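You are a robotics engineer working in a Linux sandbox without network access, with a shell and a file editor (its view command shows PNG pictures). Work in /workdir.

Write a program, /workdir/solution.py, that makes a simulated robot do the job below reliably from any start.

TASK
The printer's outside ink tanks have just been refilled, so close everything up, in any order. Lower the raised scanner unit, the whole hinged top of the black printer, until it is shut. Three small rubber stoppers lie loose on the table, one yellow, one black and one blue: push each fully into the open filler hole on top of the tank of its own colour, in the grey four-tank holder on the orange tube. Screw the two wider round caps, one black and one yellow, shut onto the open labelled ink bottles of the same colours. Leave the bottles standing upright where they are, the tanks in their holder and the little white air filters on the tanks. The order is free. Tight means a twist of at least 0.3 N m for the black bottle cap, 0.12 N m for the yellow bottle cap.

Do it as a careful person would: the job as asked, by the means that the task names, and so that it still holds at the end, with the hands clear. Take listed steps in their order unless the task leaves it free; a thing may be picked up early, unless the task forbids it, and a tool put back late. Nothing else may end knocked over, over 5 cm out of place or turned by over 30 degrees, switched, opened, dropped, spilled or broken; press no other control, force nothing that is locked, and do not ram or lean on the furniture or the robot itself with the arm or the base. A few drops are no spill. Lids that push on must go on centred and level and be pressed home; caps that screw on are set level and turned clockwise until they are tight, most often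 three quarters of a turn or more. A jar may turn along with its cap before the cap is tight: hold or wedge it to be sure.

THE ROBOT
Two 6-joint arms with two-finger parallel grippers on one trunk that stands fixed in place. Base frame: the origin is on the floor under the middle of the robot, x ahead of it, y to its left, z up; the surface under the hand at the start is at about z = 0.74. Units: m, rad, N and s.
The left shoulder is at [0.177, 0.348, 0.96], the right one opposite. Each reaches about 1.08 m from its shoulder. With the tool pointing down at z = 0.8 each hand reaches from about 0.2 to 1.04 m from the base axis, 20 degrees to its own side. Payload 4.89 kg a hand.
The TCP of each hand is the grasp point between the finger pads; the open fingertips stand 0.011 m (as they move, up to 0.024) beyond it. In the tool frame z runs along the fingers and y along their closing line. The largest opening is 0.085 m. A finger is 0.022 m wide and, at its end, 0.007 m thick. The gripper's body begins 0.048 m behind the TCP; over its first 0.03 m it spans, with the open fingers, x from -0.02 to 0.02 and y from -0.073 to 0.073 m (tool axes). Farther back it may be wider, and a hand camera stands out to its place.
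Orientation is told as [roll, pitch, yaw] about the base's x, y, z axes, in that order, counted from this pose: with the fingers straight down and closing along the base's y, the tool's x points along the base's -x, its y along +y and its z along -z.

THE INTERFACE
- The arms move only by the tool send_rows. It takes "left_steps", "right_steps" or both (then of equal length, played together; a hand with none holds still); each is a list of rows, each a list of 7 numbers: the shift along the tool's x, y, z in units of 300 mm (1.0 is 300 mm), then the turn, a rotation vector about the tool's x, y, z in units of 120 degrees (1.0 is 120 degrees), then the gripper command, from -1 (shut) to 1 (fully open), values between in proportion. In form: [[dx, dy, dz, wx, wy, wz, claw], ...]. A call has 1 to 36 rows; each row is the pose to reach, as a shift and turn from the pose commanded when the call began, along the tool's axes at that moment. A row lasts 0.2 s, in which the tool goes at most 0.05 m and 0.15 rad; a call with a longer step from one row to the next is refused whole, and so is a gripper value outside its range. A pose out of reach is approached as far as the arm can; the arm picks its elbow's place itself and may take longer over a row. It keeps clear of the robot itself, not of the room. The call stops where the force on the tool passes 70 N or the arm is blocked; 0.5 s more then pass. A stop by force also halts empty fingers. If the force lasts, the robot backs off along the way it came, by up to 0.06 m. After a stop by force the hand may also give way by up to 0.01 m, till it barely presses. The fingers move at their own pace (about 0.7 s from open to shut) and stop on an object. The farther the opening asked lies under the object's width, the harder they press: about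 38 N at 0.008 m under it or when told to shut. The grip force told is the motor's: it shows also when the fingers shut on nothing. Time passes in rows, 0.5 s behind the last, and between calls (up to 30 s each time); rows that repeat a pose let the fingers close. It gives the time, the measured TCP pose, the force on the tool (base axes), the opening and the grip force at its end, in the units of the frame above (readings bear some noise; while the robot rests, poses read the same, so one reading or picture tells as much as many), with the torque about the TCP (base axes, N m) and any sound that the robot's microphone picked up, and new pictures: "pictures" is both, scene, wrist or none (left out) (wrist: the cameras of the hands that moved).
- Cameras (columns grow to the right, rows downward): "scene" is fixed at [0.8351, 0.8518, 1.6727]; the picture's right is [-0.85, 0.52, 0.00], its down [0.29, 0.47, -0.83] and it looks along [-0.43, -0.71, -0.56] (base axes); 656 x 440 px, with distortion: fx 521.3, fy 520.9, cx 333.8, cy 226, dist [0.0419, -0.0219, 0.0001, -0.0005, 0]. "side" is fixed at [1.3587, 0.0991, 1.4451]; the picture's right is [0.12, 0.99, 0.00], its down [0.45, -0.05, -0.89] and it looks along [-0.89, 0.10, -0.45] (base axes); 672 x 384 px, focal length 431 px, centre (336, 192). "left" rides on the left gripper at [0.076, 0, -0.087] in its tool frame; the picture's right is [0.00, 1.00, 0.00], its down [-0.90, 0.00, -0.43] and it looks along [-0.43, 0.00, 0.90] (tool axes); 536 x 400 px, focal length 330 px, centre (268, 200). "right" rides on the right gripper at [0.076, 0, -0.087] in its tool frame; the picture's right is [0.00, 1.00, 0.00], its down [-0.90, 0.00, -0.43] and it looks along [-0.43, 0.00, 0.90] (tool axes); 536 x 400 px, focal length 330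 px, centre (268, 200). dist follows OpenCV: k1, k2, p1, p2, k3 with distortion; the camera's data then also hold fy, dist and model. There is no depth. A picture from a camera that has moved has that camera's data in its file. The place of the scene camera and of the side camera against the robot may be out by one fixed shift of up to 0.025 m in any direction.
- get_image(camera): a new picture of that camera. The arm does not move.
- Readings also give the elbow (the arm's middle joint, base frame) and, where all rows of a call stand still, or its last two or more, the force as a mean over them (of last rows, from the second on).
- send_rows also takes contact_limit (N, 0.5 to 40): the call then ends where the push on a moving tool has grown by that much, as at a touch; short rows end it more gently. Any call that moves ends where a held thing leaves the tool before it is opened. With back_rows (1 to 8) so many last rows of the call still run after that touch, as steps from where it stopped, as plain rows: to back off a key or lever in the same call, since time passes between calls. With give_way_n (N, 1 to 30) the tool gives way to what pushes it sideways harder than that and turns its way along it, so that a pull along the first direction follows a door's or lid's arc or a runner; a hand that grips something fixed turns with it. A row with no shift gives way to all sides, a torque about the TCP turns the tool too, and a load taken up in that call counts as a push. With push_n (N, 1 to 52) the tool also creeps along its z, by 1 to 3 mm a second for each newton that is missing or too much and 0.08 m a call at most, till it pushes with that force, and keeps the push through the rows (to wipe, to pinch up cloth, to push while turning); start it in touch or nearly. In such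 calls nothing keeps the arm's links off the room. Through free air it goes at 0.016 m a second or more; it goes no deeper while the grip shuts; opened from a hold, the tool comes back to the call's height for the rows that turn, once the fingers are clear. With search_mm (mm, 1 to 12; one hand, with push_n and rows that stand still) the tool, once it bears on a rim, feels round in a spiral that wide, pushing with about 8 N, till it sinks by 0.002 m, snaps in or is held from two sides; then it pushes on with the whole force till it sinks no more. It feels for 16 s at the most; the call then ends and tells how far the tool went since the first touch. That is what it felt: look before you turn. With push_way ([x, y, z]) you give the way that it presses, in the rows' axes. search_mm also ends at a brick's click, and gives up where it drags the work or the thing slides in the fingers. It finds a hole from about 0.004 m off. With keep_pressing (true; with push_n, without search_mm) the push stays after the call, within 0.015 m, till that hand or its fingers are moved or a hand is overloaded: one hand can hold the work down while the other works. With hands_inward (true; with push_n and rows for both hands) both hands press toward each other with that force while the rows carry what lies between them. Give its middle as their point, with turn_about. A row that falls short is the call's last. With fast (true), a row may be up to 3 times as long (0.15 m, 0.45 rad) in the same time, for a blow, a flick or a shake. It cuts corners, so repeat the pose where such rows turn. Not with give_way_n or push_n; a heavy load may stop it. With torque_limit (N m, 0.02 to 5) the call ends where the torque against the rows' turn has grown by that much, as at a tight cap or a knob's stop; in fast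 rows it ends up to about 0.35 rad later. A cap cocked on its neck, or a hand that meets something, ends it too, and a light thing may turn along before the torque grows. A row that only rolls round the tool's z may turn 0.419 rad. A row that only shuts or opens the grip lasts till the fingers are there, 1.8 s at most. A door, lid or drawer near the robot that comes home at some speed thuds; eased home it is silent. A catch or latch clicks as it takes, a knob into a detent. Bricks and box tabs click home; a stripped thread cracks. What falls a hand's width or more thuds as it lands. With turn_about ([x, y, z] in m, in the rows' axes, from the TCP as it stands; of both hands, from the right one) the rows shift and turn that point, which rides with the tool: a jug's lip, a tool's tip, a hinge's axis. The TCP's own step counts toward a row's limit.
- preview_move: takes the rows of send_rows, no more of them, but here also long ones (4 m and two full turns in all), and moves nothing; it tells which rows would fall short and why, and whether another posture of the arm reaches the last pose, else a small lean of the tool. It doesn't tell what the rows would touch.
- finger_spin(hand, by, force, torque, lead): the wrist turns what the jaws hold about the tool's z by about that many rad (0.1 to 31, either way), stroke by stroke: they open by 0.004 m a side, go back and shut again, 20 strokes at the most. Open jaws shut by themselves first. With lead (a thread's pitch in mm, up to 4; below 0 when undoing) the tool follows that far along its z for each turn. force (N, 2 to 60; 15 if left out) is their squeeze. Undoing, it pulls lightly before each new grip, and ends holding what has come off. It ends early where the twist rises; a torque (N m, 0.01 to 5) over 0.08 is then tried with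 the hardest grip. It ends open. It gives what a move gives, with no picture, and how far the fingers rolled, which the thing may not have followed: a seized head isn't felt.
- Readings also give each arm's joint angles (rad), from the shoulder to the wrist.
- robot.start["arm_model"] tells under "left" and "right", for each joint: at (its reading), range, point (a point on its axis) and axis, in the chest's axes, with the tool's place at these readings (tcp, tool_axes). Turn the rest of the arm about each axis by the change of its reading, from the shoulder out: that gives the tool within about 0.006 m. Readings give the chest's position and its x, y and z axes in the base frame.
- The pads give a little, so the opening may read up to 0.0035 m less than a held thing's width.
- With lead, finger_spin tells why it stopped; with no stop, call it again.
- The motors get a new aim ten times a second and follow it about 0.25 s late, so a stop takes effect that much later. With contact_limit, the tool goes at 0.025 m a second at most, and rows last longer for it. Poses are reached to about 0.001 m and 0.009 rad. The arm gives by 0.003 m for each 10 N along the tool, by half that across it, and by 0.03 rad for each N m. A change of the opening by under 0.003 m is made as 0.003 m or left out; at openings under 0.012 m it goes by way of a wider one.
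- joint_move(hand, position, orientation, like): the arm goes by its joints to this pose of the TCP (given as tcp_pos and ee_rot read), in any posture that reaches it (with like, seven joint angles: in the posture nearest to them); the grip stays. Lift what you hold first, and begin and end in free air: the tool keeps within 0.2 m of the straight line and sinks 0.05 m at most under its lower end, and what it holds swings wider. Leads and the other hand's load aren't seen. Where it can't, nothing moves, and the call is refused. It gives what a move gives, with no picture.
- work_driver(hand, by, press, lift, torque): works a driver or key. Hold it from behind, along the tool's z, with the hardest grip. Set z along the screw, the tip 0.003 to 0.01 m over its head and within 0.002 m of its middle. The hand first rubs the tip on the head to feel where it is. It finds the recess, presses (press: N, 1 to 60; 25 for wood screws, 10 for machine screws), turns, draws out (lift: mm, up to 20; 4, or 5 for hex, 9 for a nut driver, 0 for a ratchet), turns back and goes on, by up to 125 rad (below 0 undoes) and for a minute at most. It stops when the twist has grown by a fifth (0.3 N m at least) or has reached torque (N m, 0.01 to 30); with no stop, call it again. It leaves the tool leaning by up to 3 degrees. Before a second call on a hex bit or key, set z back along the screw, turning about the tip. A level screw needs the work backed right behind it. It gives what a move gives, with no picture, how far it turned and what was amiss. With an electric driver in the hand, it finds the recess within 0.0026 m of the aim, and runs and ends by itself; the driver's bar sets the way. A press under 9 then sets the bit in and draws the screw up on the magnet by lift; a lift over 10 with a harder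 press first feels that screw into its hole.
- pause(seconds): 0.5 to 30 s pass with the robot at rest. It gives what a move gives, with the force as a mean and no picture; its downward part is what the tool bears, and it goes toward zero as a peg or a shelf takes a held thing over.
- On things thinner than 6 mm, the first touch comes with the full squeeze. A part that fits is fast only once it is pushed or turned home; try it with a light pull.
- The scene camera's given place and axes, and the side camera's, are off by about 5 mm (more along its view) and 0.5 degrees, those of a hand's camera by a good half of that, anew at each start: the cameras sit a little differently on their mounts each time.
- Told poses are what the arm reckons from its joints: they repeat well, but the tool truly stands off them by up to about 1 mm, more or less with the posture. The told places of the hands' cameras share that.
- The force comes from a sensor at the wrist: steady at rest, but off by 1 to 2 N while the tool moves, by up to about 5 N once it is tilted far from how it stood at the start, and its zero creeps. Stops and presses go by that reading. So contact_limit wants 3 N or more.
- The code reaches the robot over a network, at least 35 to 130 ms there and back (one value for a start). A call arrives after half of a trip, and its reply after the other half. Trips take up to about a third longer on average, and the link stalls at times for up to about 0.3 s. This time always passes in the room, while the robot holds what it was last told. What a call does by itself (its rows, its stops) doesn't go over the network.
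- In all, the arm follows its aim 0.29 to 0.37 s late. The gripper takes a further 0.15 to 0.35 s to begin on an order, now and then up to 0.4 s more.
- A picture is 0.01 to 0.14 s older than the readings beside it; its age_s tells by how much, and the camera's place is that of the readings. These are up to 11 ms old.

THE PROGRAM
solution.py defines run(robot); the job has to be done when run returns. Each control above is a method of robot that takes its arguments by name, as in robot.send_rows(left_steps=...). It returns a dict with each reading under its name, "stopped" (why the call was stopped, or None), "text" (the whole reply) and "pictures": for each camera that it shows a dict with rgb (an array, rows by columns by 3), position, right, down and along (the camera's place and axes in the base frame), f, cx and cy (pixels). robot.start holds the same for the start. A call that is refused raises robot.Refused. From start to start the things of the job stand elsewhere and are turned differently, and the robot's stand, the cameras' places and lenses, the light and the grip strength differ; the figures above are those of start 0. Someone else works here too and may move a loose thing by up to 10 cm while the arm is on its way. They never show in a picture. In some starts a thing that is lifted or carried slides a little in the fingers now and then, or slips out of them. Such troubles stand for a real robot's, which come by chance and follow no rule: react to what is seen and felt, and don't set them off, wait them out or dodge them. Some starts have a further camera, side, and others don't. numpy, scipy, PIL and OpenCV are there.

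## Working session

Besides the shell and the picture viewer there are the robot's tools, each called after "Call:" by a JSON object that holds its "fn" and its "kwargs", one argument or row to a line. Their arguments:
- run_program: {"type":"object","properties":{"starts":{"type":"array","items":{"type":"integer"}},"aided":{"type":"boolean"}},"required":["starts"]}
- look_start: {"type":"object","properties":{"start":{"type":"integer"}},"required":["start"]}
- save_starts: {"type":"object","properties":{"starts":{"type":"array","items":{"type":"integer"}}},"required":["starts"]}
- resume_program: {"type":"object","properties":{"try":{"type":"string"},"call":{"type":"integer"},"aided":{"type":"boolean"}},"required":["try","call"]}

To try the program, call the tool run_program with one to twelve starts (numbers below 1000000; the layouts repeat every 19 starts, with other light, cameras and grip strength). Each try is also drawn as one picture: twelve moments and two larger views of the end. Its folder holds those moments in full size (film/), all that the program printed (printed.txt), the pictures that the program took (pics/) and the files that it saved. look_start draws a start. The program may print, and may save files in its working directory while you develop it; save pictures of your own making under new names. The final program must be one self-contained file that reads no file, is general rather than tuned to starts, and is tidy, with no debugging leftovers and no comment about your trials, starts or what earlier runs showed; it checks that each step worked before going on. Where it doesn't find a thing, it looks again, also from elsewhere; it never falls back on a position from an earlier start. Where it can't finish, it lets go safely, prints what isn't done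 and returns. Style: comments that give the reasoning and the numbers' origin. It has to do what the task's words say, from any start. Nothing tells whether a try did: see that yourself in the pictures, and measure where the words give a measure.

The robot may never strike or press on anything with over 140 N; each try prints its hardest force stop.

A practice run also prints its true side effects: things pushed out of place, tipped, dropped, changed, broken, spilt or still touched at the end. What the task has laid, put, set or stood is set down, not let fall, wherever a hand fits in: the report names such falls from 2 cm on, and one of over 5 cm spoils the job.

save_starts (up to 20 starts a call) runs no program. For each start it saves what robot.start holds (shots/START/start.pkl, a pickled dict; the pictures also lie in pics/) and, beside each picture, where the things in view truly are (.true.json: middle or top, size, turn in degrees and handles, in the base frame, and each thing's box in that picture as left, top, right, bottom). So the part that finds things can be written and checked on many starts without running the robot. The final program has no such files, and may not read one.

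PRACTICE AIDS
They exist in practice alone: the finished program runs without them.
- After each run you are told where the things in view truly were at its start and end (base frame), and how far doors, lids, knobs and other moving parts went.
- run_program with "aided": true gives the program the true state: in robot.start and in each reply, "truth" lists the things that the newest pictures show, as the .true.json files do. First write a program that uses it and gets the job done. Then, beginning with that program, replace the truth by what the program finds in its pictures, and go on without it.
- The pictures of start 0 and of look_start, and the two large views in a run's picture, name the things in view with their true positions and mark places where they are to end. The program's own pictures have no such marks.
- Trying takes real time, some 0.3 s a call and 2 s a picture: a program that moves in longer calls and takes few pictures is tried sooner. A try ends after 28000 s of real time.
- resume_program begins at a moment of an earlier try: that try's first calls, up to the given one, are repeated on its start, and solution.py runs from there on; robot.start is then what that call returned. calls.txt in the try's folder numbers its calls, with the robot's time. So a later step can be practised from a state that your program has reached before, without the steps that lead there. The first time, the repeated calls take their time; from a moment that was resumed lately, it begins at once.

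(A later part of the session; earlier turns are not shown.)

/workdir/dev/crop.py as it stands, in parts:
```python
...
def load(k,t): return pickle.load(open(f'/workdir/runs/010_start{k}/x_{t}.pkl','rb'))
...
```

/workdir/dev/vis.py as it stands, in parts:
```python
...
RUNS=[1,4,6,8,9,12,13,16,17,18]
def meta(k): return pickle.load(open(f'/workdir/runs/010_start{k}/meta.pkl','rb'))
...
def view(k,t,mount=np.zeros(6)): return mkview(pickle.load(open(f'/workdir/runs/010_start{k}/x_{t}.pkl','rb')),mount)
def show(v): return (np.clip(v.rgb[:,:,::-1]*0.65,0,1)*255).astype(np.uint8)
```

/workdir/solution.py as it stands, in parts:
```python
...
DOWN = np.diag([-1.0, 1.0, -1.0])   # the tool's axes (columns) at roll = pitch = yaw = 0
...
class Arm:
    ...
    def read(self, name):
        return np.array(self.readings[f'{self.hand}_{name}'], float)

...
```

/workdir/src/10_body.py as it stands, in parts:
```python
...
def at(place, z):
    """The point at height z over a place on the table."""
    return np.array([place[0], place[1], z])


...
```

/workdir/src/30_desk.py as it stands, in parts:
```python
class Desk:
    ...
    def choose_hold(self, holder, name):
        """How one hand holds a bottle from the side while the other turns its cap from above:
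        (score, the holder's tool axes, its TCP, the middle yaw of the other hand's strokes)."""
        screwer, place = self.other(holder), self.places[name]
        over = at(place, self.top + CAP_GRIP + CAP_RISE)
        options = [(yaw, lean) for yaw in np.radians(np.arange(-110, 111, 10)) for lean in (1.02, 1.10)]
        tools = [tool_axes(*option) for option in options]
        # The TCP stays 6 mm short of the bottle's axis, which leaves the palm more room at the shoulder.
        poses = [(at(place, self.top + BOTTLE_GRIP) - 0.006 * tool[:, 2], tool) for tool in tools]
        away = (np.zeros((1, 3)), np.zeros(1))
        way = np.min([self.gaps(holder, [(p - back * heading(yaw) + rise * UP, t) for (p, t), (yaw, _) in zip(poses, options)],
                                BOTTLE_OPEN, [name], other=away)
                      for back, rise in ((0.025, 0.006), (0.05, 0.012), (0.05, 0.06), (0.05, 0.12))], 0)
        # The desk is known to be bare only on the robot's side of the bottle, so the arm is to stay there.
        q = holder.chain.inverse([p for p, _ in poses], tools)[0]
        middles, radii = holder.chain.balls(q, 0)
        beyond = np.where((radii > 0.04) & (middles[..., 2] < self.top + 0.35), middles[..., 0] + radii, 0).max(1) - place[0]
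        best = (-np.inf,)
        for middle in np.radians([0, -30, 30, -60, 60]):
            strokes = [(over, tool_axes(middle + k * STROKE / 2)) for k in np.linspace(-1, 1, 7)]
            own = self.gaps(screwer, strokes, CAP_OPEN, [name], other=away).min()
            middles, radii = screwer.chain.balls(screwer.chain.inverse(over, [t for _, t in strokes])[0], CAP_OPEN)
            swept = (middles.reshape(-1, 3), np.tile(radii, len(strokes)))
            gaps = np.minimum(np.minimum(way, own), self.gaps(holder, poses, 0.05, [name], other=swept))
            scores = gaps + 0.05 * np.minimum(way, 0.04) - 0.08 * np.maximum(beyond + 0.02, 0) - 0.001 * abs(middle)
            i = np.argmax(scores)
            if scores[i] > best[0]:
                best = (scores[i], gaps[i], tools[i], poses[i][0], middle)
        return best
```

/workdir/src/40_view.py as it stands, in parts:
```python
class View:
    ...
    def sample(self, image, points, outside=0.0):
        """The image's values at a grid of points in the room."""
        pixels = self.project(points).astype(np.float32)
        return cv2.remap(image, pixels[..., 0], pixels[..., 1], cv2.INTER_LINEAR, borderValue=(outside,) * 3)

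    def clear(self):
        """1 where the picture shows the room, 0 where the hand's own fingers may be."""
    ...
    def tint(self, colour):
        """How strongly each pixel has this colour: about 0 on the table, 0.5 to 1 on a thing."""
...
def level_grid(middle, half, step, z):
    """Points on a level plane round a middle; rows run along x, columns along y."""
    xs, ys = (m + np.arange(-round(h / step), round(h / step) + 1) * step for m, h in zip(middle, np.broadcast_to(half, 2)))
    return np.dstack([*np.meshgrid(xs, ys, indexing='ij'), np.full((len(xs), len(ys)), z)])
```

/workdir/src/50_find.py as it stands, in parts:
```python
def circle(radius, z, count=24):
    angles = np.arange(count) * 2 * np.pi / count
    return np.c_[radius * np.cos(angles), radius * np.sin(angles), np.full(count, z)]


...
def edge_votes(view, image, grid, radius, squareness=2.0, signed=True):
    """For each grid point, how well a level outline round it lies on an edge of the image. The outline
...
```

```bash
cd /workdir; cat dev/h.py dev/vis.py dev/a5.py; cat dev/a3.py
```

```text
import pickle
np.set_printoptions(precision=4,suppress=True,linewidth=200)
class H:
    def __init__(s,robot):
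        s.robot=robot; s.rd=dict(robot.start); s.arms=[Arm(robot,h,s.rd) for h in HANDS]; s.T={}
    def pic(s,a,tag,name=None):
        o=s.robot.get_image(camera=a.hand); s.T.update({t['name']:t for t in o['truth']})
        pickle.dump(dict(pic=o['pictures'][a.hand],st={k:v for k,v in s.rd.items() if k!='pictures'},truth=o['truth']),open(f'x_{tag}.pkl','wb'))
        if name:
            t=[t for t in o['truth'] if t['name']==name]
            if not t: print(tag,'unseen',a.place,a.opening); return
            t=t[0]; e=a.tool.T@(np.array(t['centre'])-a.place)
            print(tag,'p',a.place,'F',a.force,'op',a.opening,'| c',t['centre'],t['foot_top_z'],'hand',(e*1000).round(1),'tilt',t.get('tilt'),'yaw',t.get('yaw'),[l for l in s.rd['text'].split('\n') if 'heard' in l] or '')
            return e
import sys,pickle,time,types,glob; sys.path.insert(0,'/workdir/dev')
for f in sorted(glob.glob('/workdir/src/*.py')): exec(open(f).read())
np.set_printoptions(precision=4,suppress=True,linewidth=200)
RUNS=[1,4,6,8,9,12,13,16,17,18]
def meta(k): return pickle.load(open(f'/workdir/runs/010_start{k}/meta.pkl','rb'))
def mkview(d,mount=np.zeros(6)):
    st=d['st']; p=d['pic']
    h=min(HANDS,key=lambda h:np.linalg.norm(np.array(st[h+'_tcp_pos'])-p['position']))
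    return View(p,np.array(st[h+'_tcp_pos']),Rotation.from_euler('xyz',st[h+'_ee_rot']).as_matrix()@DOWN,st[h+'_opening'],mount)
def view(k,t,mount=np.zeros(6)): return mkview(pickle.load(open(f'/workdir/runs/010_start{k}/x_{t}.pkl','rb')),mount)
def show(v): return (np.clip(v.rgb[:,:,::-1]*0.65,0,1)*255).astype(np.uint8)
def run(robot):
    h=H(robot); L,R=h.arms; D=Desk(h.arms)
    T={t['name']:np.array(t['centre']) for t in robot.start['truth']}
    c=np.round((T['black ink tank'][:2]+0.0225-[0.03,0.02])/0.05)*0.05+[0.03,0.02]
    D.park(R)
    for col,az,yaw,ea,eo,ei in (('cyan',-45,45,0,0,(0,0)),('black',-135,-45,20,0.0015,(0.0015,0)),('yellow',135,45,-20,-0.0015,(0,-0.002))):
        n=col+' tank stopper'; az=np.radians(az); yaw=np.radians(yaw)
        p=T[n][:2]+(0.005+eo)*heading(az)[:2]; t=tool_axes(yaw+np.radians(ea))
        D.travel(L,at(p,0.9),t,0.016); L.steer(at(p,0.80)); h.pic(L,col+'0',n); L.steer(at(p,0.7738),shift=0.015); h.pic(L,col+'1',n)
        L.grip(0); h.pic(L,col+'2',n); L.move(at(p,0.9))
        g=c+0.0222*np.sqrt(2)*heading(az)[:2]; t=tool_axes(yaw)
        D.travel(L,at(g,0.89),t); e=h.pic(L,col+'3',n)
        p=g-(t@e)[:2]+ei; L.steer(at(p,0.864)); h.pic(L,col+'4',n)
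        L.move(at(p,0.84),contact_limit=8); h.pic(L,col+'5',n)
        L.move(at(p,0.838),contact_limit=22); h.pic(L,col+'6',n)
        L.move(L.aim_place+[0,0,0.003]); L.grip(0.012); h.pic(L,col+'7',n); L.move(at(p,0.89)); h.pic(L,col+'8',n)
    print([(k,v['centre']) for k,v in h.T.items() if 'filter' in k or 'holder' in k])

import pickle
np.set_printoptions(precision=4,suppress=True,linewidth=200)
TN={'cyan stopper':'cyan tank stopper','yellow stopper':'yellow tank stopper','black stopper':'black tank stopper','black cap':'black bottle cap','yellow cap':'yellow bottle cap',
 'black bottle':'black ink bottle','yellow bottle':'yellow ink bottle','cyan tank':'cyan ink tank','yellow tank':'yellow ink tank','black tank':'black ink tank','magenta tank':'magenta ink tank'}
def run(robot):
    rd=dict(robot.start); arms=[Arm(robot,h,rd) for h in HANDS]; L,R=arms; D=Desk(arms)
    T={t['name']:t for t in robot.start['truth']}
    c=np.round((np.array(T['black ink tank']['centre'][:2])+0.0225-[0.03,0.02])/0.05)*0.05+[0.03,0.02]
    D.back=c[0]+0.08
    for n,o in {'cyan stopper':(-0.2,-0.02),'yellow stopper':(-0.16,0.05),'black stopper':(-0.14,-0.08),'black cap':(-0.2,-0.2),'yellow cap':(-0.22,0.18),
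       'black tank':(-.0225,-.0222),'yellow tank':(-.0222,.0222),'cyan tank':(.0222,-.0222),'magenta tank':(.0222,.0222)}.items(): D.places[n]=c+o
    for n in ('black bottle','yellow bottle'): D.places[n]=np.array(T[TN[n]]['centre'][:2])
    def pic(a,tag,name=None):
        o=robot.get_image(camera=a.hand)
        for t in o['truth']: T[t['name']]=t
        pickle.dump(dict(pic=o['pictures'][a.hand],st={k:v for k,v in rd.items() if k!='pictures'},truth=o['truth']),open(f'x_{tag}.pkl','wb'))
        for n in D.places:
            if any(t['name']==TN[n] for t in o['truth']) and n!=name:
                p=np.array(T[TN[n]]['centre'][:2])
                if np.linalg.norm(p-D.places[n])>0.004: print('MOVED',n,p-D.places[n],'at',tag,rd['clock'])
                if np.linalg.norm(p-D.places[n])>0.0012: D.places[n]=p
        if name:
            t=T[TN[name]]; seen=any(t['name']==TN[name] for t in o['truth'])
            e=a.tool.T@(np.array(t['centre'])-a.place)
            print('  ',tag,'t',rd['clock'],'in hand mm',(e*1000).round(1),'tilt',t.get('tilt'),'op',a.opening,'' if seen else 'UNSEEN')
            return e
    def pick(a,name,h,op,shut):
        k=name[0]+name.split()[1][0]
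        for i in range(4):
            yaw,lean=D.choose_grasp(a,name,h,op); t=tool_axes(yaw,lean); p=D.places[name].copy()
            D.travel(a,at(p,0.90),t,op); pic(a,f'{k}_a{i}')
            if np.linalg.norm(p-D.places[name])>0.003: continue
            a.move(at(p,0.81)); pic(a,f'{k}_b{i}')
            if np.linalg.norm(p-D.places[name])<0.003: break
            a.move(at(p,0.9))
        a.move(at(p,0.74+h+0.011*np.sin(abs(lean))),shift=0.02); a.grip(shut); pic(a,k+'_g',name)
        if a.opening<0.0145: raise Trouble('missed '+name)
        del D.places[name]
        a.move(at(p,0.90)); pic(a,k+'_l',name)
        return lean,k
    def stopper(col):
        name=col+' stopper'; lean,k=pick(L,name,0.0275,0.03,0.012)
        yaw=0.785 if col=='black' else -0.785; t=tool_axes(yaw,lean); g=D.places[col+' tank']
        D.travel(L,at(g,0.89),t); e=pic(L,k+'_o',name)
        if L.opening<0.0145: raise Trouble('dropped '+name)
        g=D.places[col+' tank']
        p=g-(t@e)[:2]; L.move(at(p,0.862)); pic(L,k+'_p',name)
        r=L.move(at(p,0.838),contact_limit=14); print('   in',L.place,L.force,bool(r))
        L.grip(0.028); L.move(at(p,0.88)); pic(L,k+'_r',name)
        D.travel(L,at(g,0.875),tool_axes(-yaw),0.0); r=L.move(at(g,0.85),contact_limit=22); print('   press',L.place,L.force,L.heard('snap'))
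        L.move(at(g,0.89),opening=0.04); pic(L,k+'_s',name); print('   RESULT',name,T[TN[name]]['foot_top_z'])
    def cap(col):
        name=col+' cap'; bn=col+' bottle'
        S,(score,gap,H,hp,mid)=max([(D.other(h),D.choose_hold(h,bn)) for h in arms],key=lambda v:v[1][0]+0.004*((v[0] is L)==(D.places[bn][1]>-0.1)))
        Hd=D.other(S); D.park(Hd)
        lean,k=pick(S,name,CAP_GRIP,CAP_OPEN,0); t=tool_axes(mid+STROKE/2,lean)
        D.travel(S,at(D.places[bn],0.905),t); e=pic(S,k+'_o',name)
        if S.opening<0.0145: raise Trouble('dropped '+name)
        b=D.places[bn]; p=b-(t@e)[:2]
        S.move(at(p,0.884),rest=2); S.move(rest=2,push_n=6); print('   on',S.place,S.force)
        S.move(tool=turn(-STROKE*UP)@S.aim_tool,push_n=6); print('   turned',S.place,S.force,S.torque); b=S.place[:2]
        S.grip(CAP_OPEN); S.aim_place,S.aim_tool=S.place,S.tool; S.move(at(b,0.92)); pic(S,k+'_r',name); print('   RESULT set',T[TN[name]]['foot_top_z'],T[TN[name]]['yaw'],T[TN[bn]]['yaw'])
        S.move(at(b,1.02))
        score,gap,H,hp,mid=D.choose_hold(Hd,bn); back=hp-0.05*H[:,2]*[1,1,0]/np.hypot(*H[:2,2])+0.012*UP
        print('   hold',Hd.hand,score,gap)
        D.travel(Hd,back,H,BOTTLE_OPEN); pic(Hd,k+'_h'); Hd.move(hp,shift=0.02); Hd.grip(0.05); Hd.grip(0); print('   held',Hd.opening,Hd.force)
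        S.move(at(b,0.92),tool_axes(mid+STROKE/2)); pic(S,k+'_t')
        S.move(at(b,0.8765),shift=0.02)
        for i in range(6):
            S.grip(0); S.move(rest=3); z=S.torque[2]
            poses=[(S.aim_place,turn(-a*UP)@S.aim_tool) for a in np.linspace(0,STROKE,29)[1:]]
            r=S.follow(poses,torque_limit=0.06); print('   run',S.read('ee_rot')[2],S.force,S.torque[2]-z,bool(r))
            if r: break
            S.grip(CAP_OPEN); S.move(tool=tool_axes(mid+STROKE/2))
        log=[]
        for i in range(25):
            S.move(tool=turn(-0.04*UP)@S.aim_tool,rest=3); log.append(round(S.torque[2]-z,2))
            if log[-1]>(0.45 if col=='black' else 0.2): break
        print('   tight',*log)
        S.grip(CAP_OPEN); S.move(at(b,0.92)); pic(S,k+'_e',name); S.move(at(b,1.02)); Hd.grip(BOTTLE_OPEN); Hd.move(back); D.park(Hd); D.park(S)
        print('   RESULT',name,T[TN[name]]['foot_top_z'],T[TN[name]]['yaw'],T[TN[bn]]['yaw'])
    D.park(R)
    for f,col in ((stopper,'cyan'),(stopper,'black'),(stopper,'yellow'),(cap,'yellow'),(cap,'black')):
        try: f(col)
        except Trouble as e:
            print('TROUBLE',e)
            for a in arms: a.move(at(a.aim_place,max(1.0,a.aim_place[2])),opening=0.04)
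    print(' '*1500)
```

```bash
cd /workdir; cat dev/v2.py dev/v3.py dev/v4.py; ls runs/010_start1 | head -80; ls v | head -50
```

```text
exec(open('/workdir/dev/vis.py').read())
for k in RUNS:
    m=meta(k); c=m['c']; V=[view(k,t) for t in ('s0','s2','s3','s1')]; t0=time.time()
    s,p,a=find_tanks(V,0.74); print(k,'tanks %.2f'%s,((p-c)*1000).round(),np.degrees(a).round())
    for col in ('black','yellow'):
        print('   bottle',col,[('%.2f'%s,((p-m['T'][col+' ink bottle'][:2])*1000).round().astype(int).tolist()) for s,p in bottle_places(V,col,0.74)[:5] if np.linalg.norm(p-c)>0.055])
print(time.time()-t0)
exec(open('/workdir/dev/vis.py').read())
def near(v,col,p):
    o=blobs(v,col,0.74); return min(o,key=lambda o:np.linalg.norm(v.on_level(o.mean(0),0.748)[:2]-p))
M={}
for k in RUNS:
    c=meta(k)['c']; obs=[]
    for t,col,kind,o,az in (('sc0','cyan','stopper',(-0.2,-0.02),-45),('sk0','black','stopper',(-0.14,-0.08),-135),('sy0','yellow','stopper',(-0.16,0.05),135),('cy0','yellow','cap',(-0.22,0.18),0),('cy1','yellow','cap',(-0.22,0.18),0)):
        for t2 in ('sc0','sk0','sy0','cy0','cy1','t5','t6','t1','t2','t3','t4','by2','by1','by3'):
            v=view(k,t2); 
            try: ol=near(v,col,c+o)
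            except ValueError: continue
            if np.linalg.norm(v.on_level(ol.mean(0),0.748)[:2]-c-o)<0.008 and t!='cy1': obs.append((v,ol,kind,c+o,np.radians(az),t+'@'+t2))
    def res(x,split=False):
        r=[]
        for v,ol,kind,p,az,_ in obs:
            v.remount(x[:6]); r.append(outline_misses(v,ol,SHAPES[kind],at(p,0.74),turn(az*UP))*1000-x[6]*v.pixel_size(at(p,0.74))*1000)
        if split: return r
        return np.r_[np.concatenate([a/np.sqrt(len(a))*3 for a in r]),x[:3]/0.003,x[3:6]/0.005]
    s=least_squares(res,np.zeros(7),x_scale=[1e-3]*3+[5e-3]*3+[1],loss='soft_l1',f_scale=0.3)
    r=res(s.x,True); print(k,len(obs),(s.x[:3]*1000).round(1),np.degrees(s.x[3:6]).round(2),s.x[6].round(2),'rms',np.array([np.sqrt((a**2).mean()) for a in r]).round(1))
    M[k]=s.x[:6]
pickle.dump(M,open('dev/mounts.pkl','wb'))
exec(open('/workdir/dev/vis.py').read())
for k in range(19):
    s=pickle.load(open(f'shots/{k}/start.pkl','rb'))
    print(k,[(h,{a:(b.shape if a=='rgb' else b) for a,b in s['pictures'][h].items() if a not in('position','right','down','along')}) for h in HANDS]) if k<6 or any('dist' in s['pictures'][h] for h in HANDS) else 0
M=pickle.load(open('dev/mounts.pkl','rb')); rows=[]
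for t,col,kind,o,az in (('sc0','cyan','stopper',(-0.2,-0.02),-45),('sk0','black','stopper',(-0.14,-0.08),-135),('sy0','yellow','stopper',(-0.16,0.05),135),('cy0','yellow','cap',(-0.22,0.18),0)):
    row=[]
    for k,t2 in ((1,t),(6,t),(12,t),(13,t),(16,'cy1'),(18,'t6'),(8,'t6')):
        c=meta(k)['c']; v=view(k,t2,M[k]); P=at(c+o,0.74); u=v.project(P+0.008*UP); S=6; A=np.array([[S,0,135-S*u[0]],[0,S,135-S*u[1]]])
        im=cv2.warpAffine(show(v),A,(270,270),flags=cv2.INTER_CUBIC)
        for ol in blobs(v,col,0.74):
            for p in ol*S+A[:,2]: cv2.circle(im,(int(p[0]),int(p[1])),1,(0,0,255),-1)
        for part in SHAPES[kind]:
            h=cv2.convexHull((v.project(P+part@turn(np.radians(az)*UP).T)*S+A[:,2]).astype(np.int32)); cv2.polylines(im,[h],True,(0,255,0),1)
        row.append(im)
    rows.append(np.hstack(row))
cv2.imwrite('v/a.png',np.vstack(rows))
calls.txt
film
film.png
meta.pkl
pics
printed.txt
solution.py
x_bk0.pkl
x_bk1.pkl
x_bk2.pkl
x_bk3.pkl
x_bk4.pkl
x_by0.pkl
x_by1.pkl
x_by2.pkl
x_by3.pkl
x_by4.pkl
x_ck0.pkl
x_ck1.pkl
x_cy0.pkl
x_cy1.pkl
x_f0.pkl
x_f1.pkl
x_f2.pkl
x_f3.pkl
x_s0.pkl
x_s1.pkl
x_s2.pkl
x_s3.pkl
x_sc0.pkl
x_sk0.pkl
x_sy0.pkl
x_t0.pkl
x_t1.pkl
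x_t2.pkl
x_t3.pkl
x_t4.pkl
x_t5.pkl
x_t6.pkl
x_t7.pkl
a.png
b.png
c.png
r0.png
r1.png
s0.png
```

View /workdir/start0/pics/000_scene.png

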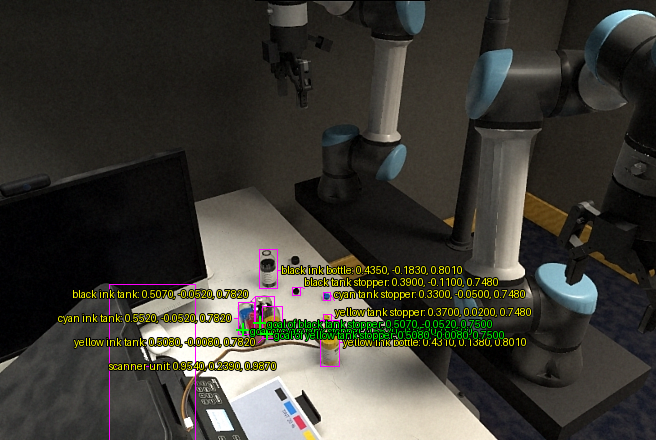

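```bash
cd /workdir; cat > dev/m1.py <<'E'
exec(open('/workdir/dev/vis.py').read())
k=int(sys.argv[1]); tags=sys.argv[2:]
ims=[]
for t in tags:
    v=view(k,t); im=show(v).copy(); cv2.putText(im,t,(5,20),0,0.7,(0,0,255),2); ims.append(im)
    print(t,v.place,Rotation.from_matrix(v.tool@DOWN.T).as_euler('xyz'),v.opening)
while len(ims)%3: ims.append(0*ims[0])
cv2.imwrite('v/a.png',np.vstack([np.hstack(ims[i:i+3]) for i in range(0,len(ims),3)]))
print(meta(k)['c'])
E
python dev/m1.py 4 s0 s2 s3 s1 f2 f3 t0 t1 t2; cat runs/010_start4/solution.py | tail -60
```

```text
s0 [ 0.3302 -0.4193  1.24  ] [ 0.003 -0.002  0.   ] 0.0851
s2 [ 0.3298 -0.1497  1.2405] [-0.004 -0.005 -0.002] 0.0851
s3 [0.3296 0.1197 1.2407] [-0.002 -0.009 -0.002] 0.0851
s1 [0.3292 0.3799 1.2405] [-0.004 -0.002 -0.002] 0.0851
f2 [ 0.4699 -0.1498  1.3304] [-0.002 -0.597 -0.003] 0.0851
f3 [0.4699 0.1201 1.3297] [ 0.002 -0.601  0.002] 0.0851
t0 [ 0.4804 -0.0299  0.9502] [-0.004  0.004 -2.3  ] 0.0851
t1 [ 0.4803 -0.0297  0.9502] [-0.002  0.002 -0.784] 0.0851
t2 [ 0.4801 -0.0297  0.9499] [0.    0.002 0.787] 0.0851
[ 0.48 -0.03]
            m=min(n,36-hold)
            rows=[list(d*k/n/0.3)+list(w*k/n/np.radians(120))+[s.claw[h]] for k in range(1,m+1)]
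            rows+= [rows[-1]]*hold
            rows=[[float(x) for x in r] for r in rows]
            o=s.upd(s.r.send_rows(**{h+'_steps':rows},**kw))
            s.cmd[h]=(p0+Ra@d*m/n, Ra@Rot.from_rotvec(w*m/n).as_matrix())
            if o['stopped'] or 'push_n' in kw or 'give_way_n' in kw or np.linalg.norm(s.pose(h)[0]-s.cmd[h][0])>0.012: s.sync(h)
            if m==n or o['stopped']: return o
    def fine(s,h,p,R,n=3):
        for i in range(n):
            pm,Rm=s.pose(h); e=np.array(p)-pm; E=R@Rm.T
            if np.linalg.norm(e)<0.0003 and Rot.from_matrix(E).magnitude()<0.004: break
            s.move(h,s.cmd[h][0]+e,E@s.cmd[h][1])
            s.show(h,'fine')
    def pic(s,cam,tag):
        o=s.r.get_image(camera=cam); s.upd(o)
        p=o['pictures'][cam]
        pickle.dump(dict(pic=p,st={k:v for k,v in s.st.items() if k!='pictures'}),open(f'x_{tag}.pkl','wb'))
        return p
    def true(s,*names):
        for t in s.st.get('truth',[]):
            if any(n in t['name'] for n in names): print('     T',t['name'],t['centre'],t.get('yaw'),t.get('tilt'),t.get('foot_top_z'),t.get('now',''))
    def lookat(s,h,tgt,dist,yaw=0,pitch=0,roll=0):
        R=Rz(yaw)@Ry(pitch)@Rx(roll)@R0
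        al=R@np.array([-0.43,0,0.903]); c=np.array(tgt)-dist*al
        p=c-R@np.array([0.076,0,-0.087])
        return s.move(h,p,R)
def run(robot):
    d=Dev(robot); T={t['name']:np.array(t['centre']) for t in robot.start['truth']}
    c=np.round((T['black ink tank'][:2]+0.0225-[0.03,0.02])/0.05)*0.05+[0.03,0.02]
    pickle.dump(dict(c=c,T=T,start={k:v for k,v in robot.start.items() if k!='pictures'}),open('meta.pkl','wb'))
    F=Ry(-0.6)@R0
    d.move('right',[0.33,-0.42,1.24],R0); d.pic('right','s0')
    d.move('left',[0.33,0.38,1.24],R0); d.pic('left','s1')
    d.move('left',[0.47,0.38,1.33],F); d.pic('left','f1')
    d.move('right',[0.47,-0.40,1.33],F); d.pic('right','f0')
    d.move('right',[0.47,-0.15,1.33],F); d.pic('right','f2')
    d.move('right',[0.33,-0.15,1.24],R0); d.pic('right','s2')
    d.move('right',[0.30,-0.50,1.24],R0)
    d.move('left',[0.47,0.12,1.33],F); d.pic('left','f3')
    d.move('left',[0.33,0.12,1.24],R0); d.pic('left','s3')
    h='left'
    d.move(h,[0.4,0.1,1.0],R0)
    for i,(z,a) in enumerate(((0.95,-2.3),(0.95,-0.785),(0.95,0.785),(0.95,1.9),(0.89,1.9),(0.89,0.785),(0.89,-0.785),(0.89,-2.3))):
        d.move(h,[*c,z],Rz(a)@R0,astep=0.14); d.pic(h,'t%d'%i)
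    for n,o in (('sc',(-0.2,-0.02)),('sk',(-0.14,-0.08)),('sy',(-0.16,0.05)),('cy',(-0.22,0.18))):
        d.move(h,[*(c+o),0.93],R0); d.pic(h,n+'0')
    d.move(h,[*(c+o),0.93],Rz(-2.0)@R0); d.pic(h,n+'1')
    b=T['yellow ink bottle'][:2]
    for i,(z,a) in enumerate(((0.93,-2.0),(0.89,-2.0),(0.89,0),(0.89,2.0),(0.93,2.0))):
        d.move(h,[*b,z],Rz(a)@R0); d.pic(h,'by%d'%i)
    d.move(h,[0.35,0.4,1.2],R0)
    h='right'
    d.move(h,[*(c+(-0.2,-0.2)),1.0],R0)
    for i,(z,a) in enumerate(((0.93,0),(0.93,2.0))):
        d.move(h,[*(c+(-0.2,-0.2)),z],Rz(a)@R0); d.pic(h,'ck%d'%i)
    b=T['black ink bottle'][:2]
    for i,(z,a) in enumerate(((0.93,2.0),(0.89,2.0),(0.89,0),(0.89,-2.0),(0.93,-2.0))):
        d.move(h,[*b,z],Rz(a)@R0); d.pic(h,'bk%d'%i)
        if d.st['stopped']: d.show(h)
```

View /workdir/v/a.png

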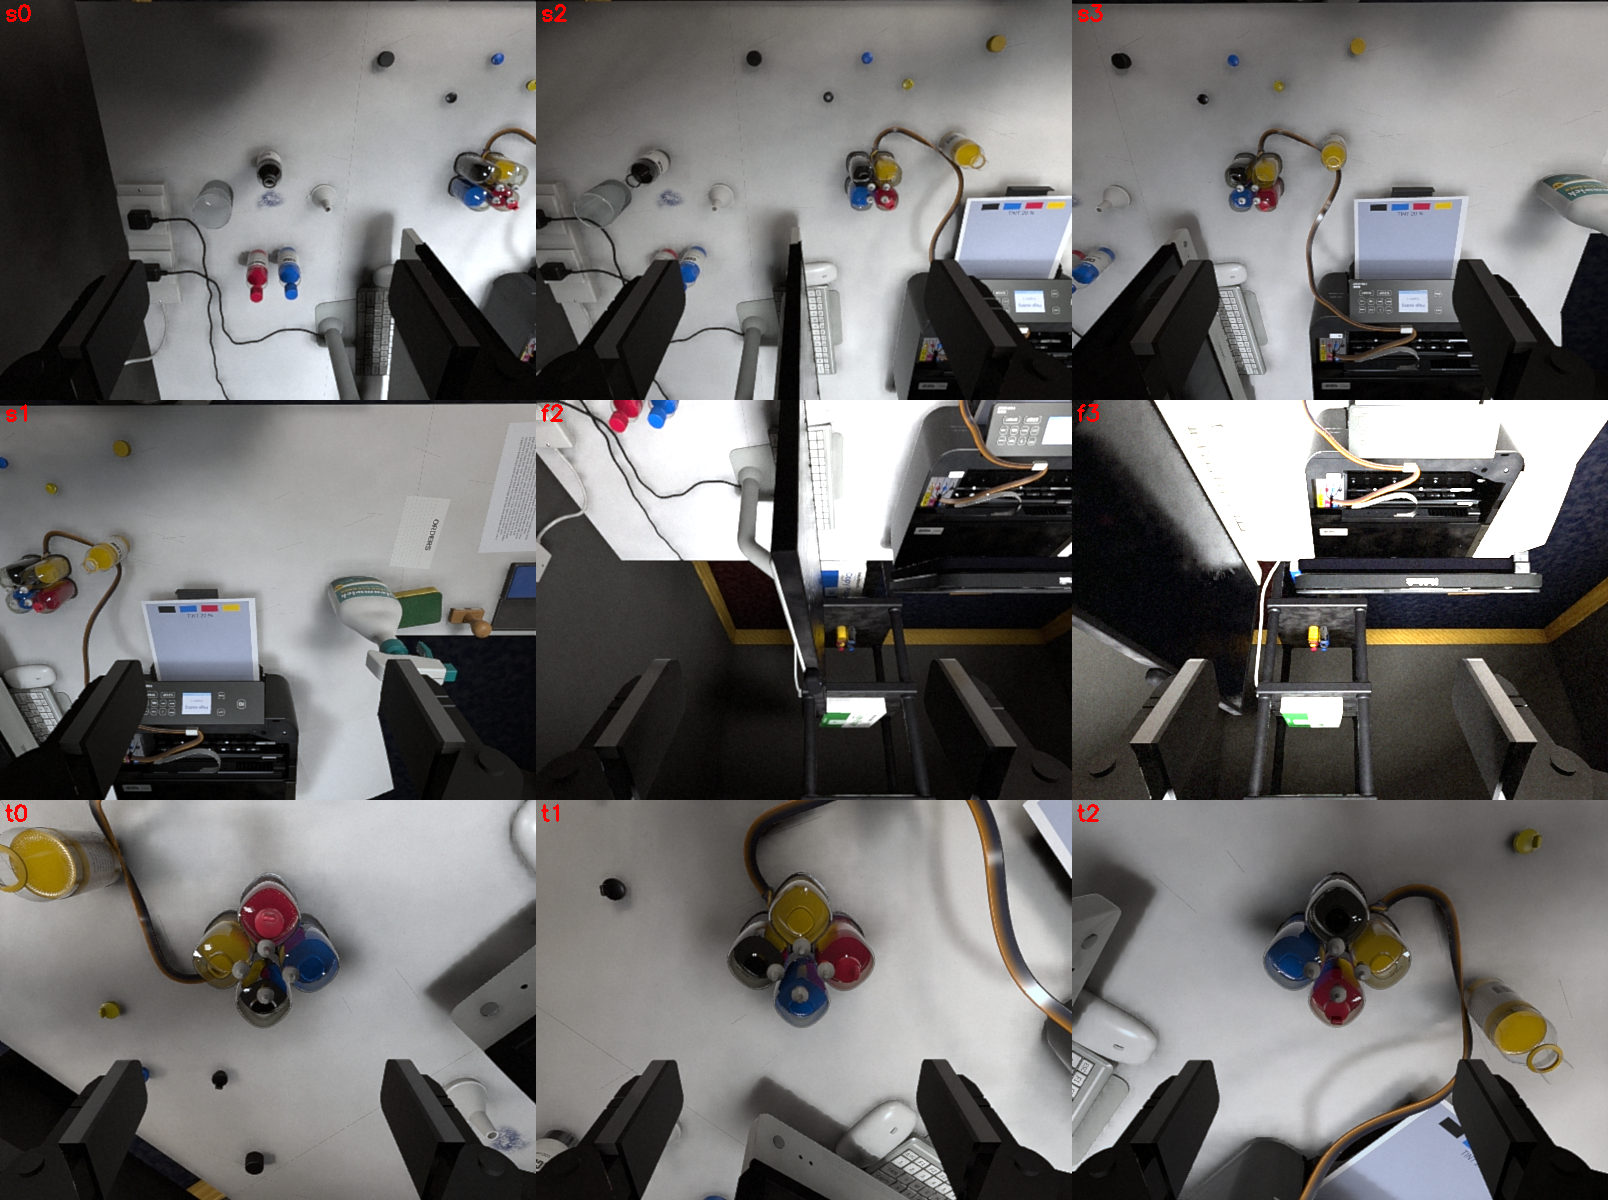

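```bash
cd /workdir; cat > dev/m2.py <<'E'
exec(open('/workdir/dev/vis.py').read())
M=pickle.load(open('dev/mounts.pkl','rb')); rows=[]
for k in (1,6,13,18):
    c=meta(k)['c']; row=[]
    for t in ('t4','t5','t6','t7'):
        v=view(k,t,M[k]); g=level_grid(c,0.05,0.00025,0.822)
        im=v.sample(v.rgb,g); im=(np.clip(im[:,:,::-1]*0.8,0,1)**0.7*255).astype(np.uint8).copy()
        for a in (-1,1):
            for b in (-1,1): cv2.drawMarker(im,(int(200+a*88.8),int(200+b*88.8)),(0,255,0),0,6)
        row.append(im)
    rows.append(np.hstack(row))
cv2.imwrite('v/a.png',np.vstack(rows))
E
python dev/m2.py
```

```text
(no output)
```

View /workdir/v/a.png

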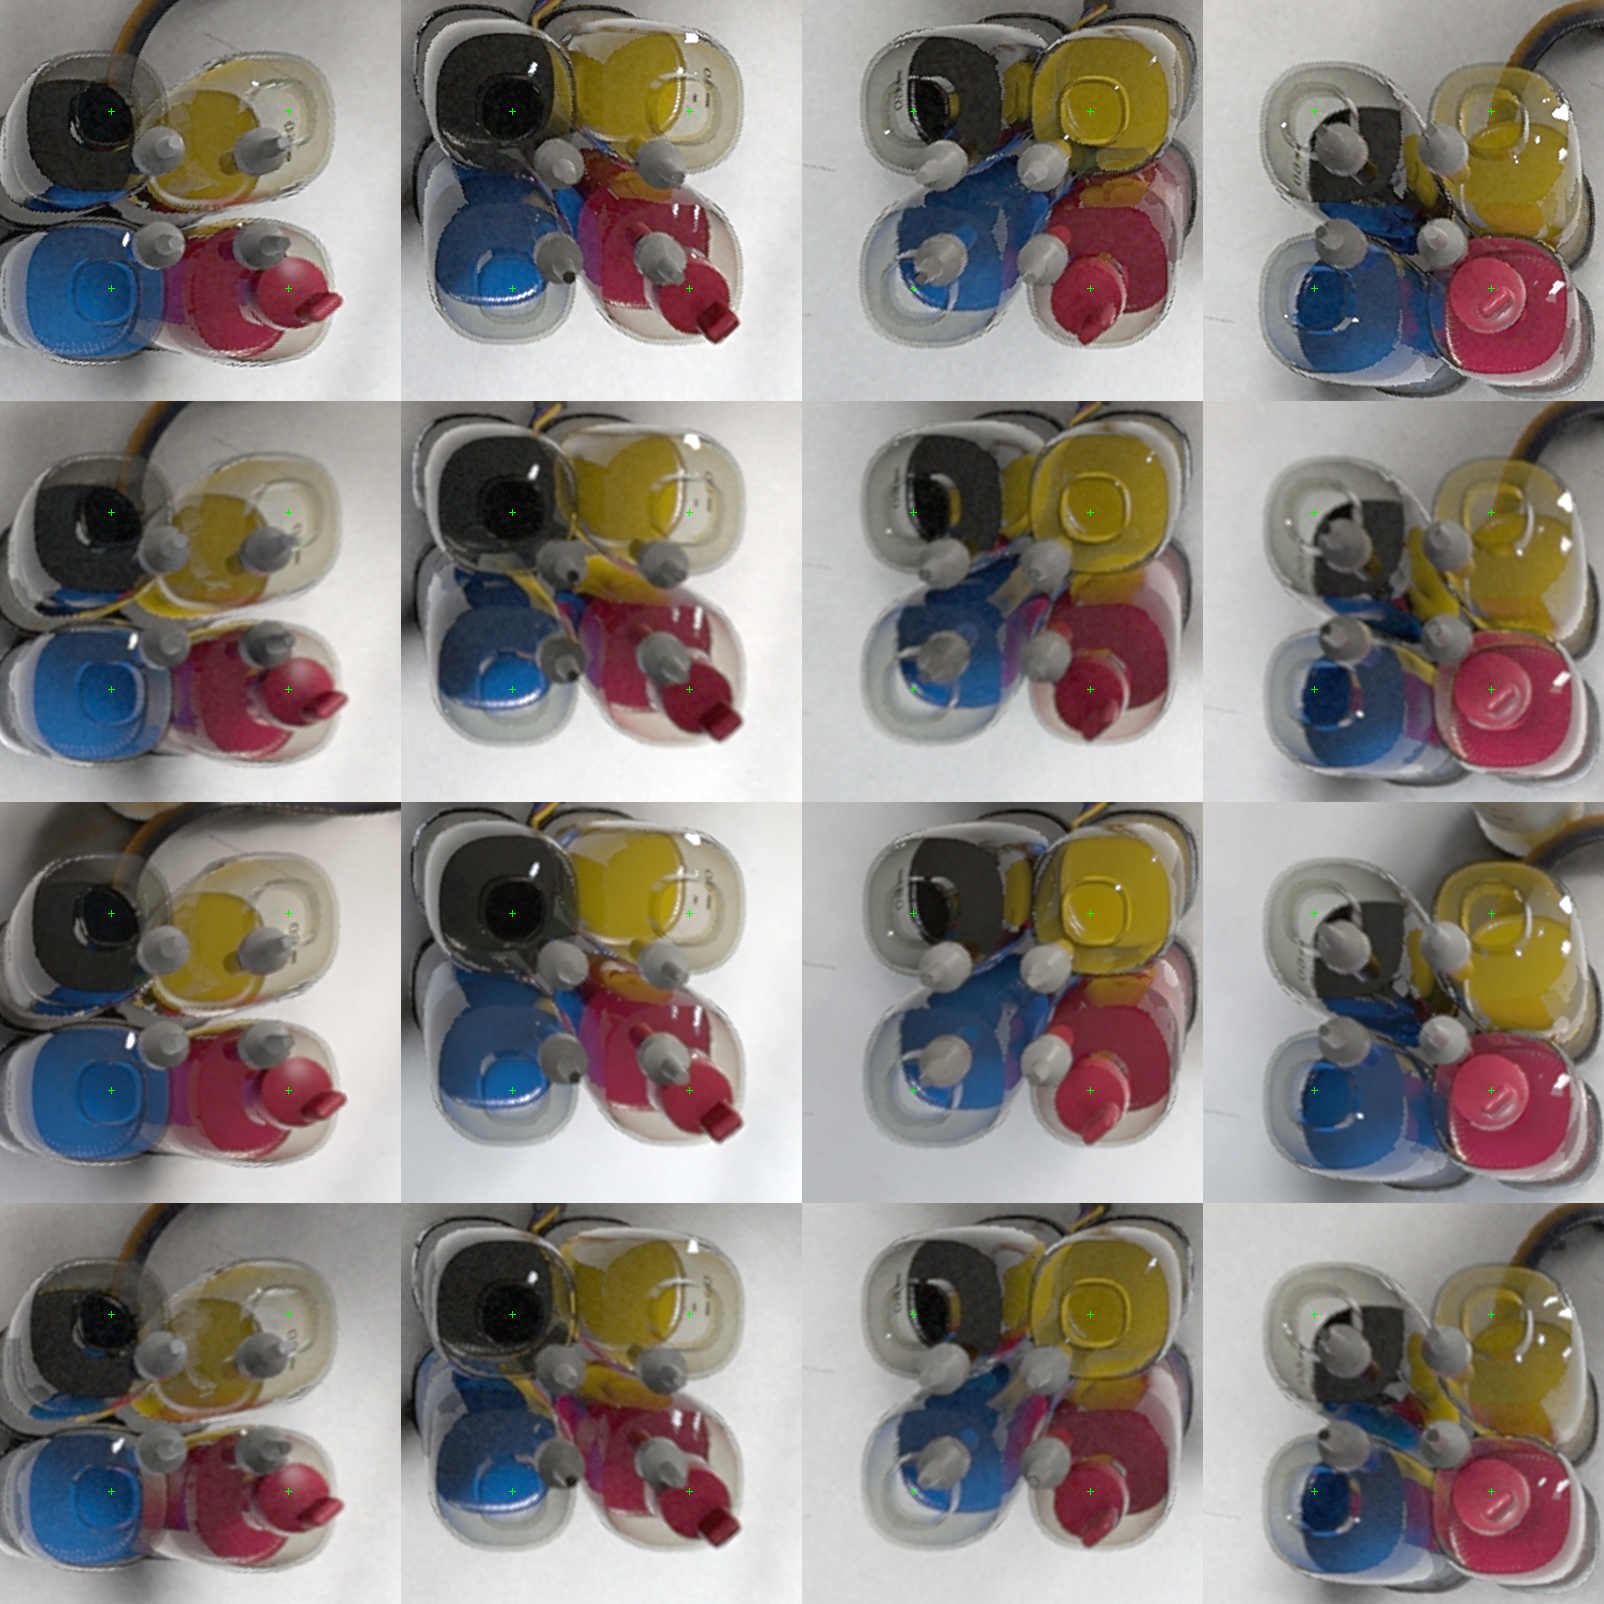

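```bash
cd /workdir; cat > dev/v5.py <<'E'
exec(open('/workdir/dev/vis.py').read())
M=pickle.load(open('dev/mounts.pkl','rb'))
OUT={'cyan':('t4','t3'),'black':('t5','t2'),'yellow':('t6','t1')}
V={(k,t):view(k,t,M[k]) for k in RUNS for t in ['t%d'%i for i in range(8)]}
def one(v,im,p,z,r,sq,signed=True): return edge_votes(v,im,at(p,z)[None,None],r,sq,signed)[0,0]
def lum(v): return np.log(v.rgb+0.04)
for col in OUT:
    cn=np.array(TANK_CORNERS[col])
    res=[]
    for z in np.arange(0.785,0.815,0.001):
        for r in np.arange(0.014,0.021,0.0005):
            for sq in (2.6,3.2,4):
                res.append((np.mean([one(V[k,t],V[k,t].tint(col),meta(k)['c']+cn*0.0222,z,r,sq) for k in RUNS[:3] for t in ('t4','t5','t6','t7','t1')]),z,r,sq))
    print(col,'ink',np.array(sorted(res)[::-1][:4]))
    res=[]
    L={key:lum(V[key]) for key in V if key[1] in OUT[col]}
    for z in np.arange(0.814,0.826,0.001):
        for r in np.arange(0.006,0.011,0.0005):
            for sq in (2,2.6,3.2,4):
                res.append((np.mean([one(V[k,t],L[k,t],meta(k)['c']+cn*0.0222,z,r,sq,False) for k in RUNS[:5] for t in OUT[col]]),z,r,sq))
    print(col,'hole',np.array(sorted(res)[::-1][:4]))
E
sed -i 's/^def meta(k): return/import functools\n@functools.cache\ndef meta(k): return/' dev/vis.py; time python dev/v5.py
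```

```text
cyan ink [[0.4146 0.797  0.0175 2.6   ]
 [0.4134 0.8    0.016  2.6   ]
 [0.4114 0.798  0.017  2.6   ]
 [0.4097 0.799  0.0165 2.6   ]]
cyan hole [[0.9664 0.819  0.0075 3.2   ]
 [0.9652 0.82   0.0075 3.2   ]
 [0.9626 0.819  0.0075 2.6   ]
 [0.9601 0.818  0.0075 2.6   ]]
black ink [[0.6071 0.813  0.0185 2.6   ]
 [0.6023 0.812  0.0185 2.6   ]
 [0.5856 0.812  0.019  2.6   ]
 [0.5719 0.811  0.0185 2.6   ]]
black hole [[0.9631 0.822  0.0075 2.6   ]
 [0.9567 0.821  0.0075 2.6   ]
 [0.9492 0.823  0.0075 2.6   ]
 [0.9483 0.821  0.007  4.    ]]
yellow ink [[0.4494 0.809  0.018  2.6   ]
 [0.4468 0.81   0.018  2.6   ]
 [0.4437 0.808  0.018  2.6   ]
 [0.434  0.811  0.018  2.6   ]]
yellow hole [[0.9681 0.821  0.008  2.    ]
 [0.9677 0.818  0.0085 2.    ]
 [0.9645 0.821  0.0075 2.6   ]
 [0.963  0.817  0.0085 2.    ]]
real	0m47.654s
user	0m46.856s
sys	0m0.496s
```

```bash
cd /workdir; cat > dev/ev.py <<'E'
def edge_votes(view, grid, radius, squareness=2.0, angle=0.0):
    step = grid[1, 0, 0] - grid[0, 0, 0]
    pad = int(1.3 * radius / step) + 8
    wide = level_grid(grid[..., :2].mean((0, 1)), (len(grid) // 2 + pad) * step, step, grid[0, 0, 2])
    image = cv2.GaussianBlur(np.sqrt(view.sample(view.rgb, wide)), (0, 0), SIG / step)
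    slope = (np.gradient(image, axis=0) + 1j * np.gradient(image, axis=1)) * 0.001 / step
    field = (slope ** 2).sum(2) / ((np.abs(slope) ** 2).sum(2) + EPS ** 2) * view.sample(view.clear(), wide)
    ways = circle(1, 0, 72)[:, :2]
    rim = ways * radius / (np.abs(ways) ** squareness).sum(1, keepdims=True) ** (1 / squareness)
    normals = np.sign(rim) * np.abs(rim) ** (squareness - 1)
    rim, normals = (p @ [1, 1j] * np.exp(1j * angle) for p in (rim, normals))
    votes = np.zeros(grid.shape[:2])
    for point, normal in zip(rim / step, normals / np.abs(normals)):
        i, j = pad + round(point.real), pad + round(point.imag)
        votes += (field[i:i + len(grid), j:j + len(grid)] / normal ** 2).real
    return votes / len(rim)
SIG,EPS=0.0005,0.03
E
cat > dev/v5.py <<'E'
exec(open('/workdir/dev/vis.py').read()); exec(open('/workdir/dev/ev.py').read())
M=pickle.load(open('dev/mounts.pkl','rb'))
OUT={'cyan':('t4','t3'),'black':('t5','t2'),'yellow':('t6','t1')}
V={(k,t):view(k,t,M[k]) for k in RUNS for t in ['t%d'%i for i in range(8)]}
for v in V.values(): c=v.clear(); v.clear=lambda c=c:c
for col in OUT:
    cn=np.array(TANK_CORNERS[col])
    def sc(z,r,sq,off=0,ts=OUT[col]): return np.mean([edge_votes(V[k,t],level_grid(meta(k)['c']+cn*(0.0222-off),0.00025,0.00025,z),r,sq)[1,1] for k in RUNS[:3] for t in ts])
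    res=[(sc(z,r,sq),z,r,sq) for z in np.arange(0.816,0.825,0.001) for r in np.arange(0.0065,0.010,0.0005) for sq in (2.4,3)]
    print(col,'hole',np.array(sorted(res)[::-1][:4]))
    res=[(sc(z,r,2,o,('t4','t5','t6','t7')),z,r,o) for z in np.arange(0.828,0.835,0.001) for r in (0.005,0.0055,0.006) for o in (0.0105,0.011,0.0115)]
    print(col,'filter',np.array(sorted(res)[::-1][:4]))
    res=[(sc(z,r,sq,0,('t4','t5','t6','t7')),z,r,sq) for z in np.arange(0.808,0.822,0.002) for r in (0.0195,0.020,0.0205,0.021) for sq in (2.6,3.2)]
    print(col,'shoulder',np.array(sorted(res)[::-1][:4]))
E
time python dev/v5.py
```

```text
cyan hole [[0.6944 0.819  0.0075 2.4   ]
 [0.6923 0.82   0.0075 2.4   ]
 [0.6781 0.82   0.0075 3.    ]
 [0.6761 0.819  0.0075 3.    ]]
cyan filter [[0.5237 0.828  0.006  0.0105]
 [0.5028 0.829  0.006  0.0105]
 [0.4849 0.829  0.006  0.011 ]
 [0.4671 0.828  0.006  0.011 ]]
cyan shoulder [[0.6106 0.81   0.0195 2.6   ]
 [0.5955 0.812  0.0195 2.6   ]
 [0.5642 0.81   0.02   2.6   ]
 [0.544  0.81   0.0195 3.2   ]]
black hole [[0.6659 0.822  0.0075 2.4   ]
 [0.6591 0.821  0.0075 2.4   ]
 [0.6555 0.82   0.0075 2.4   ]
 [0.6468 0.823  0.0075 2.4   ]]
black filter [[0.534  0.828  0.0055 0.0105]
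 [0.5338 0.828  0.006  0.0105]
 [0.5181 0.828  0.006  0.011 ]
 [0.5071 0.828  0.0055 0.011 ]]
black shoulder [[0.5731 0.81   0.0195 2.6   ]
 [0.5503 0.812  0.0195 2.6   ]
 [0.5474 0.81   0.02   2.6   ]
 [0.5215 0.81   0.0195 3.2   ]]
yellow hole [[0.7201 0.818  0.008  2.4   ]
 [0.717  0.817  0.008  2.4   ]
 [0.7018 0.816  0.0075 3.    ]
 [0.6958 0.816  0.008  3.    ]]
yellow filter [[0.4083 0.828  0.0055 0.0105]
 [0.399  0.828  0.006  0.0105]
 [0.3861 0.829  0.006  0.0105]
 [0.3695 0.829  0.0055 0.0105]]
yellow shoulder [[0.4835 0.81   0.02   2.6   ]
 [0.4785 0.812  0.0195 2.6   ]
 [0.467  0.81   0.0195 2.6   ]
 [0.455  0.808  0.0205 2.6   ]]
real	0m31.122s
user	0m27.728s
sys	0m3.347s
```

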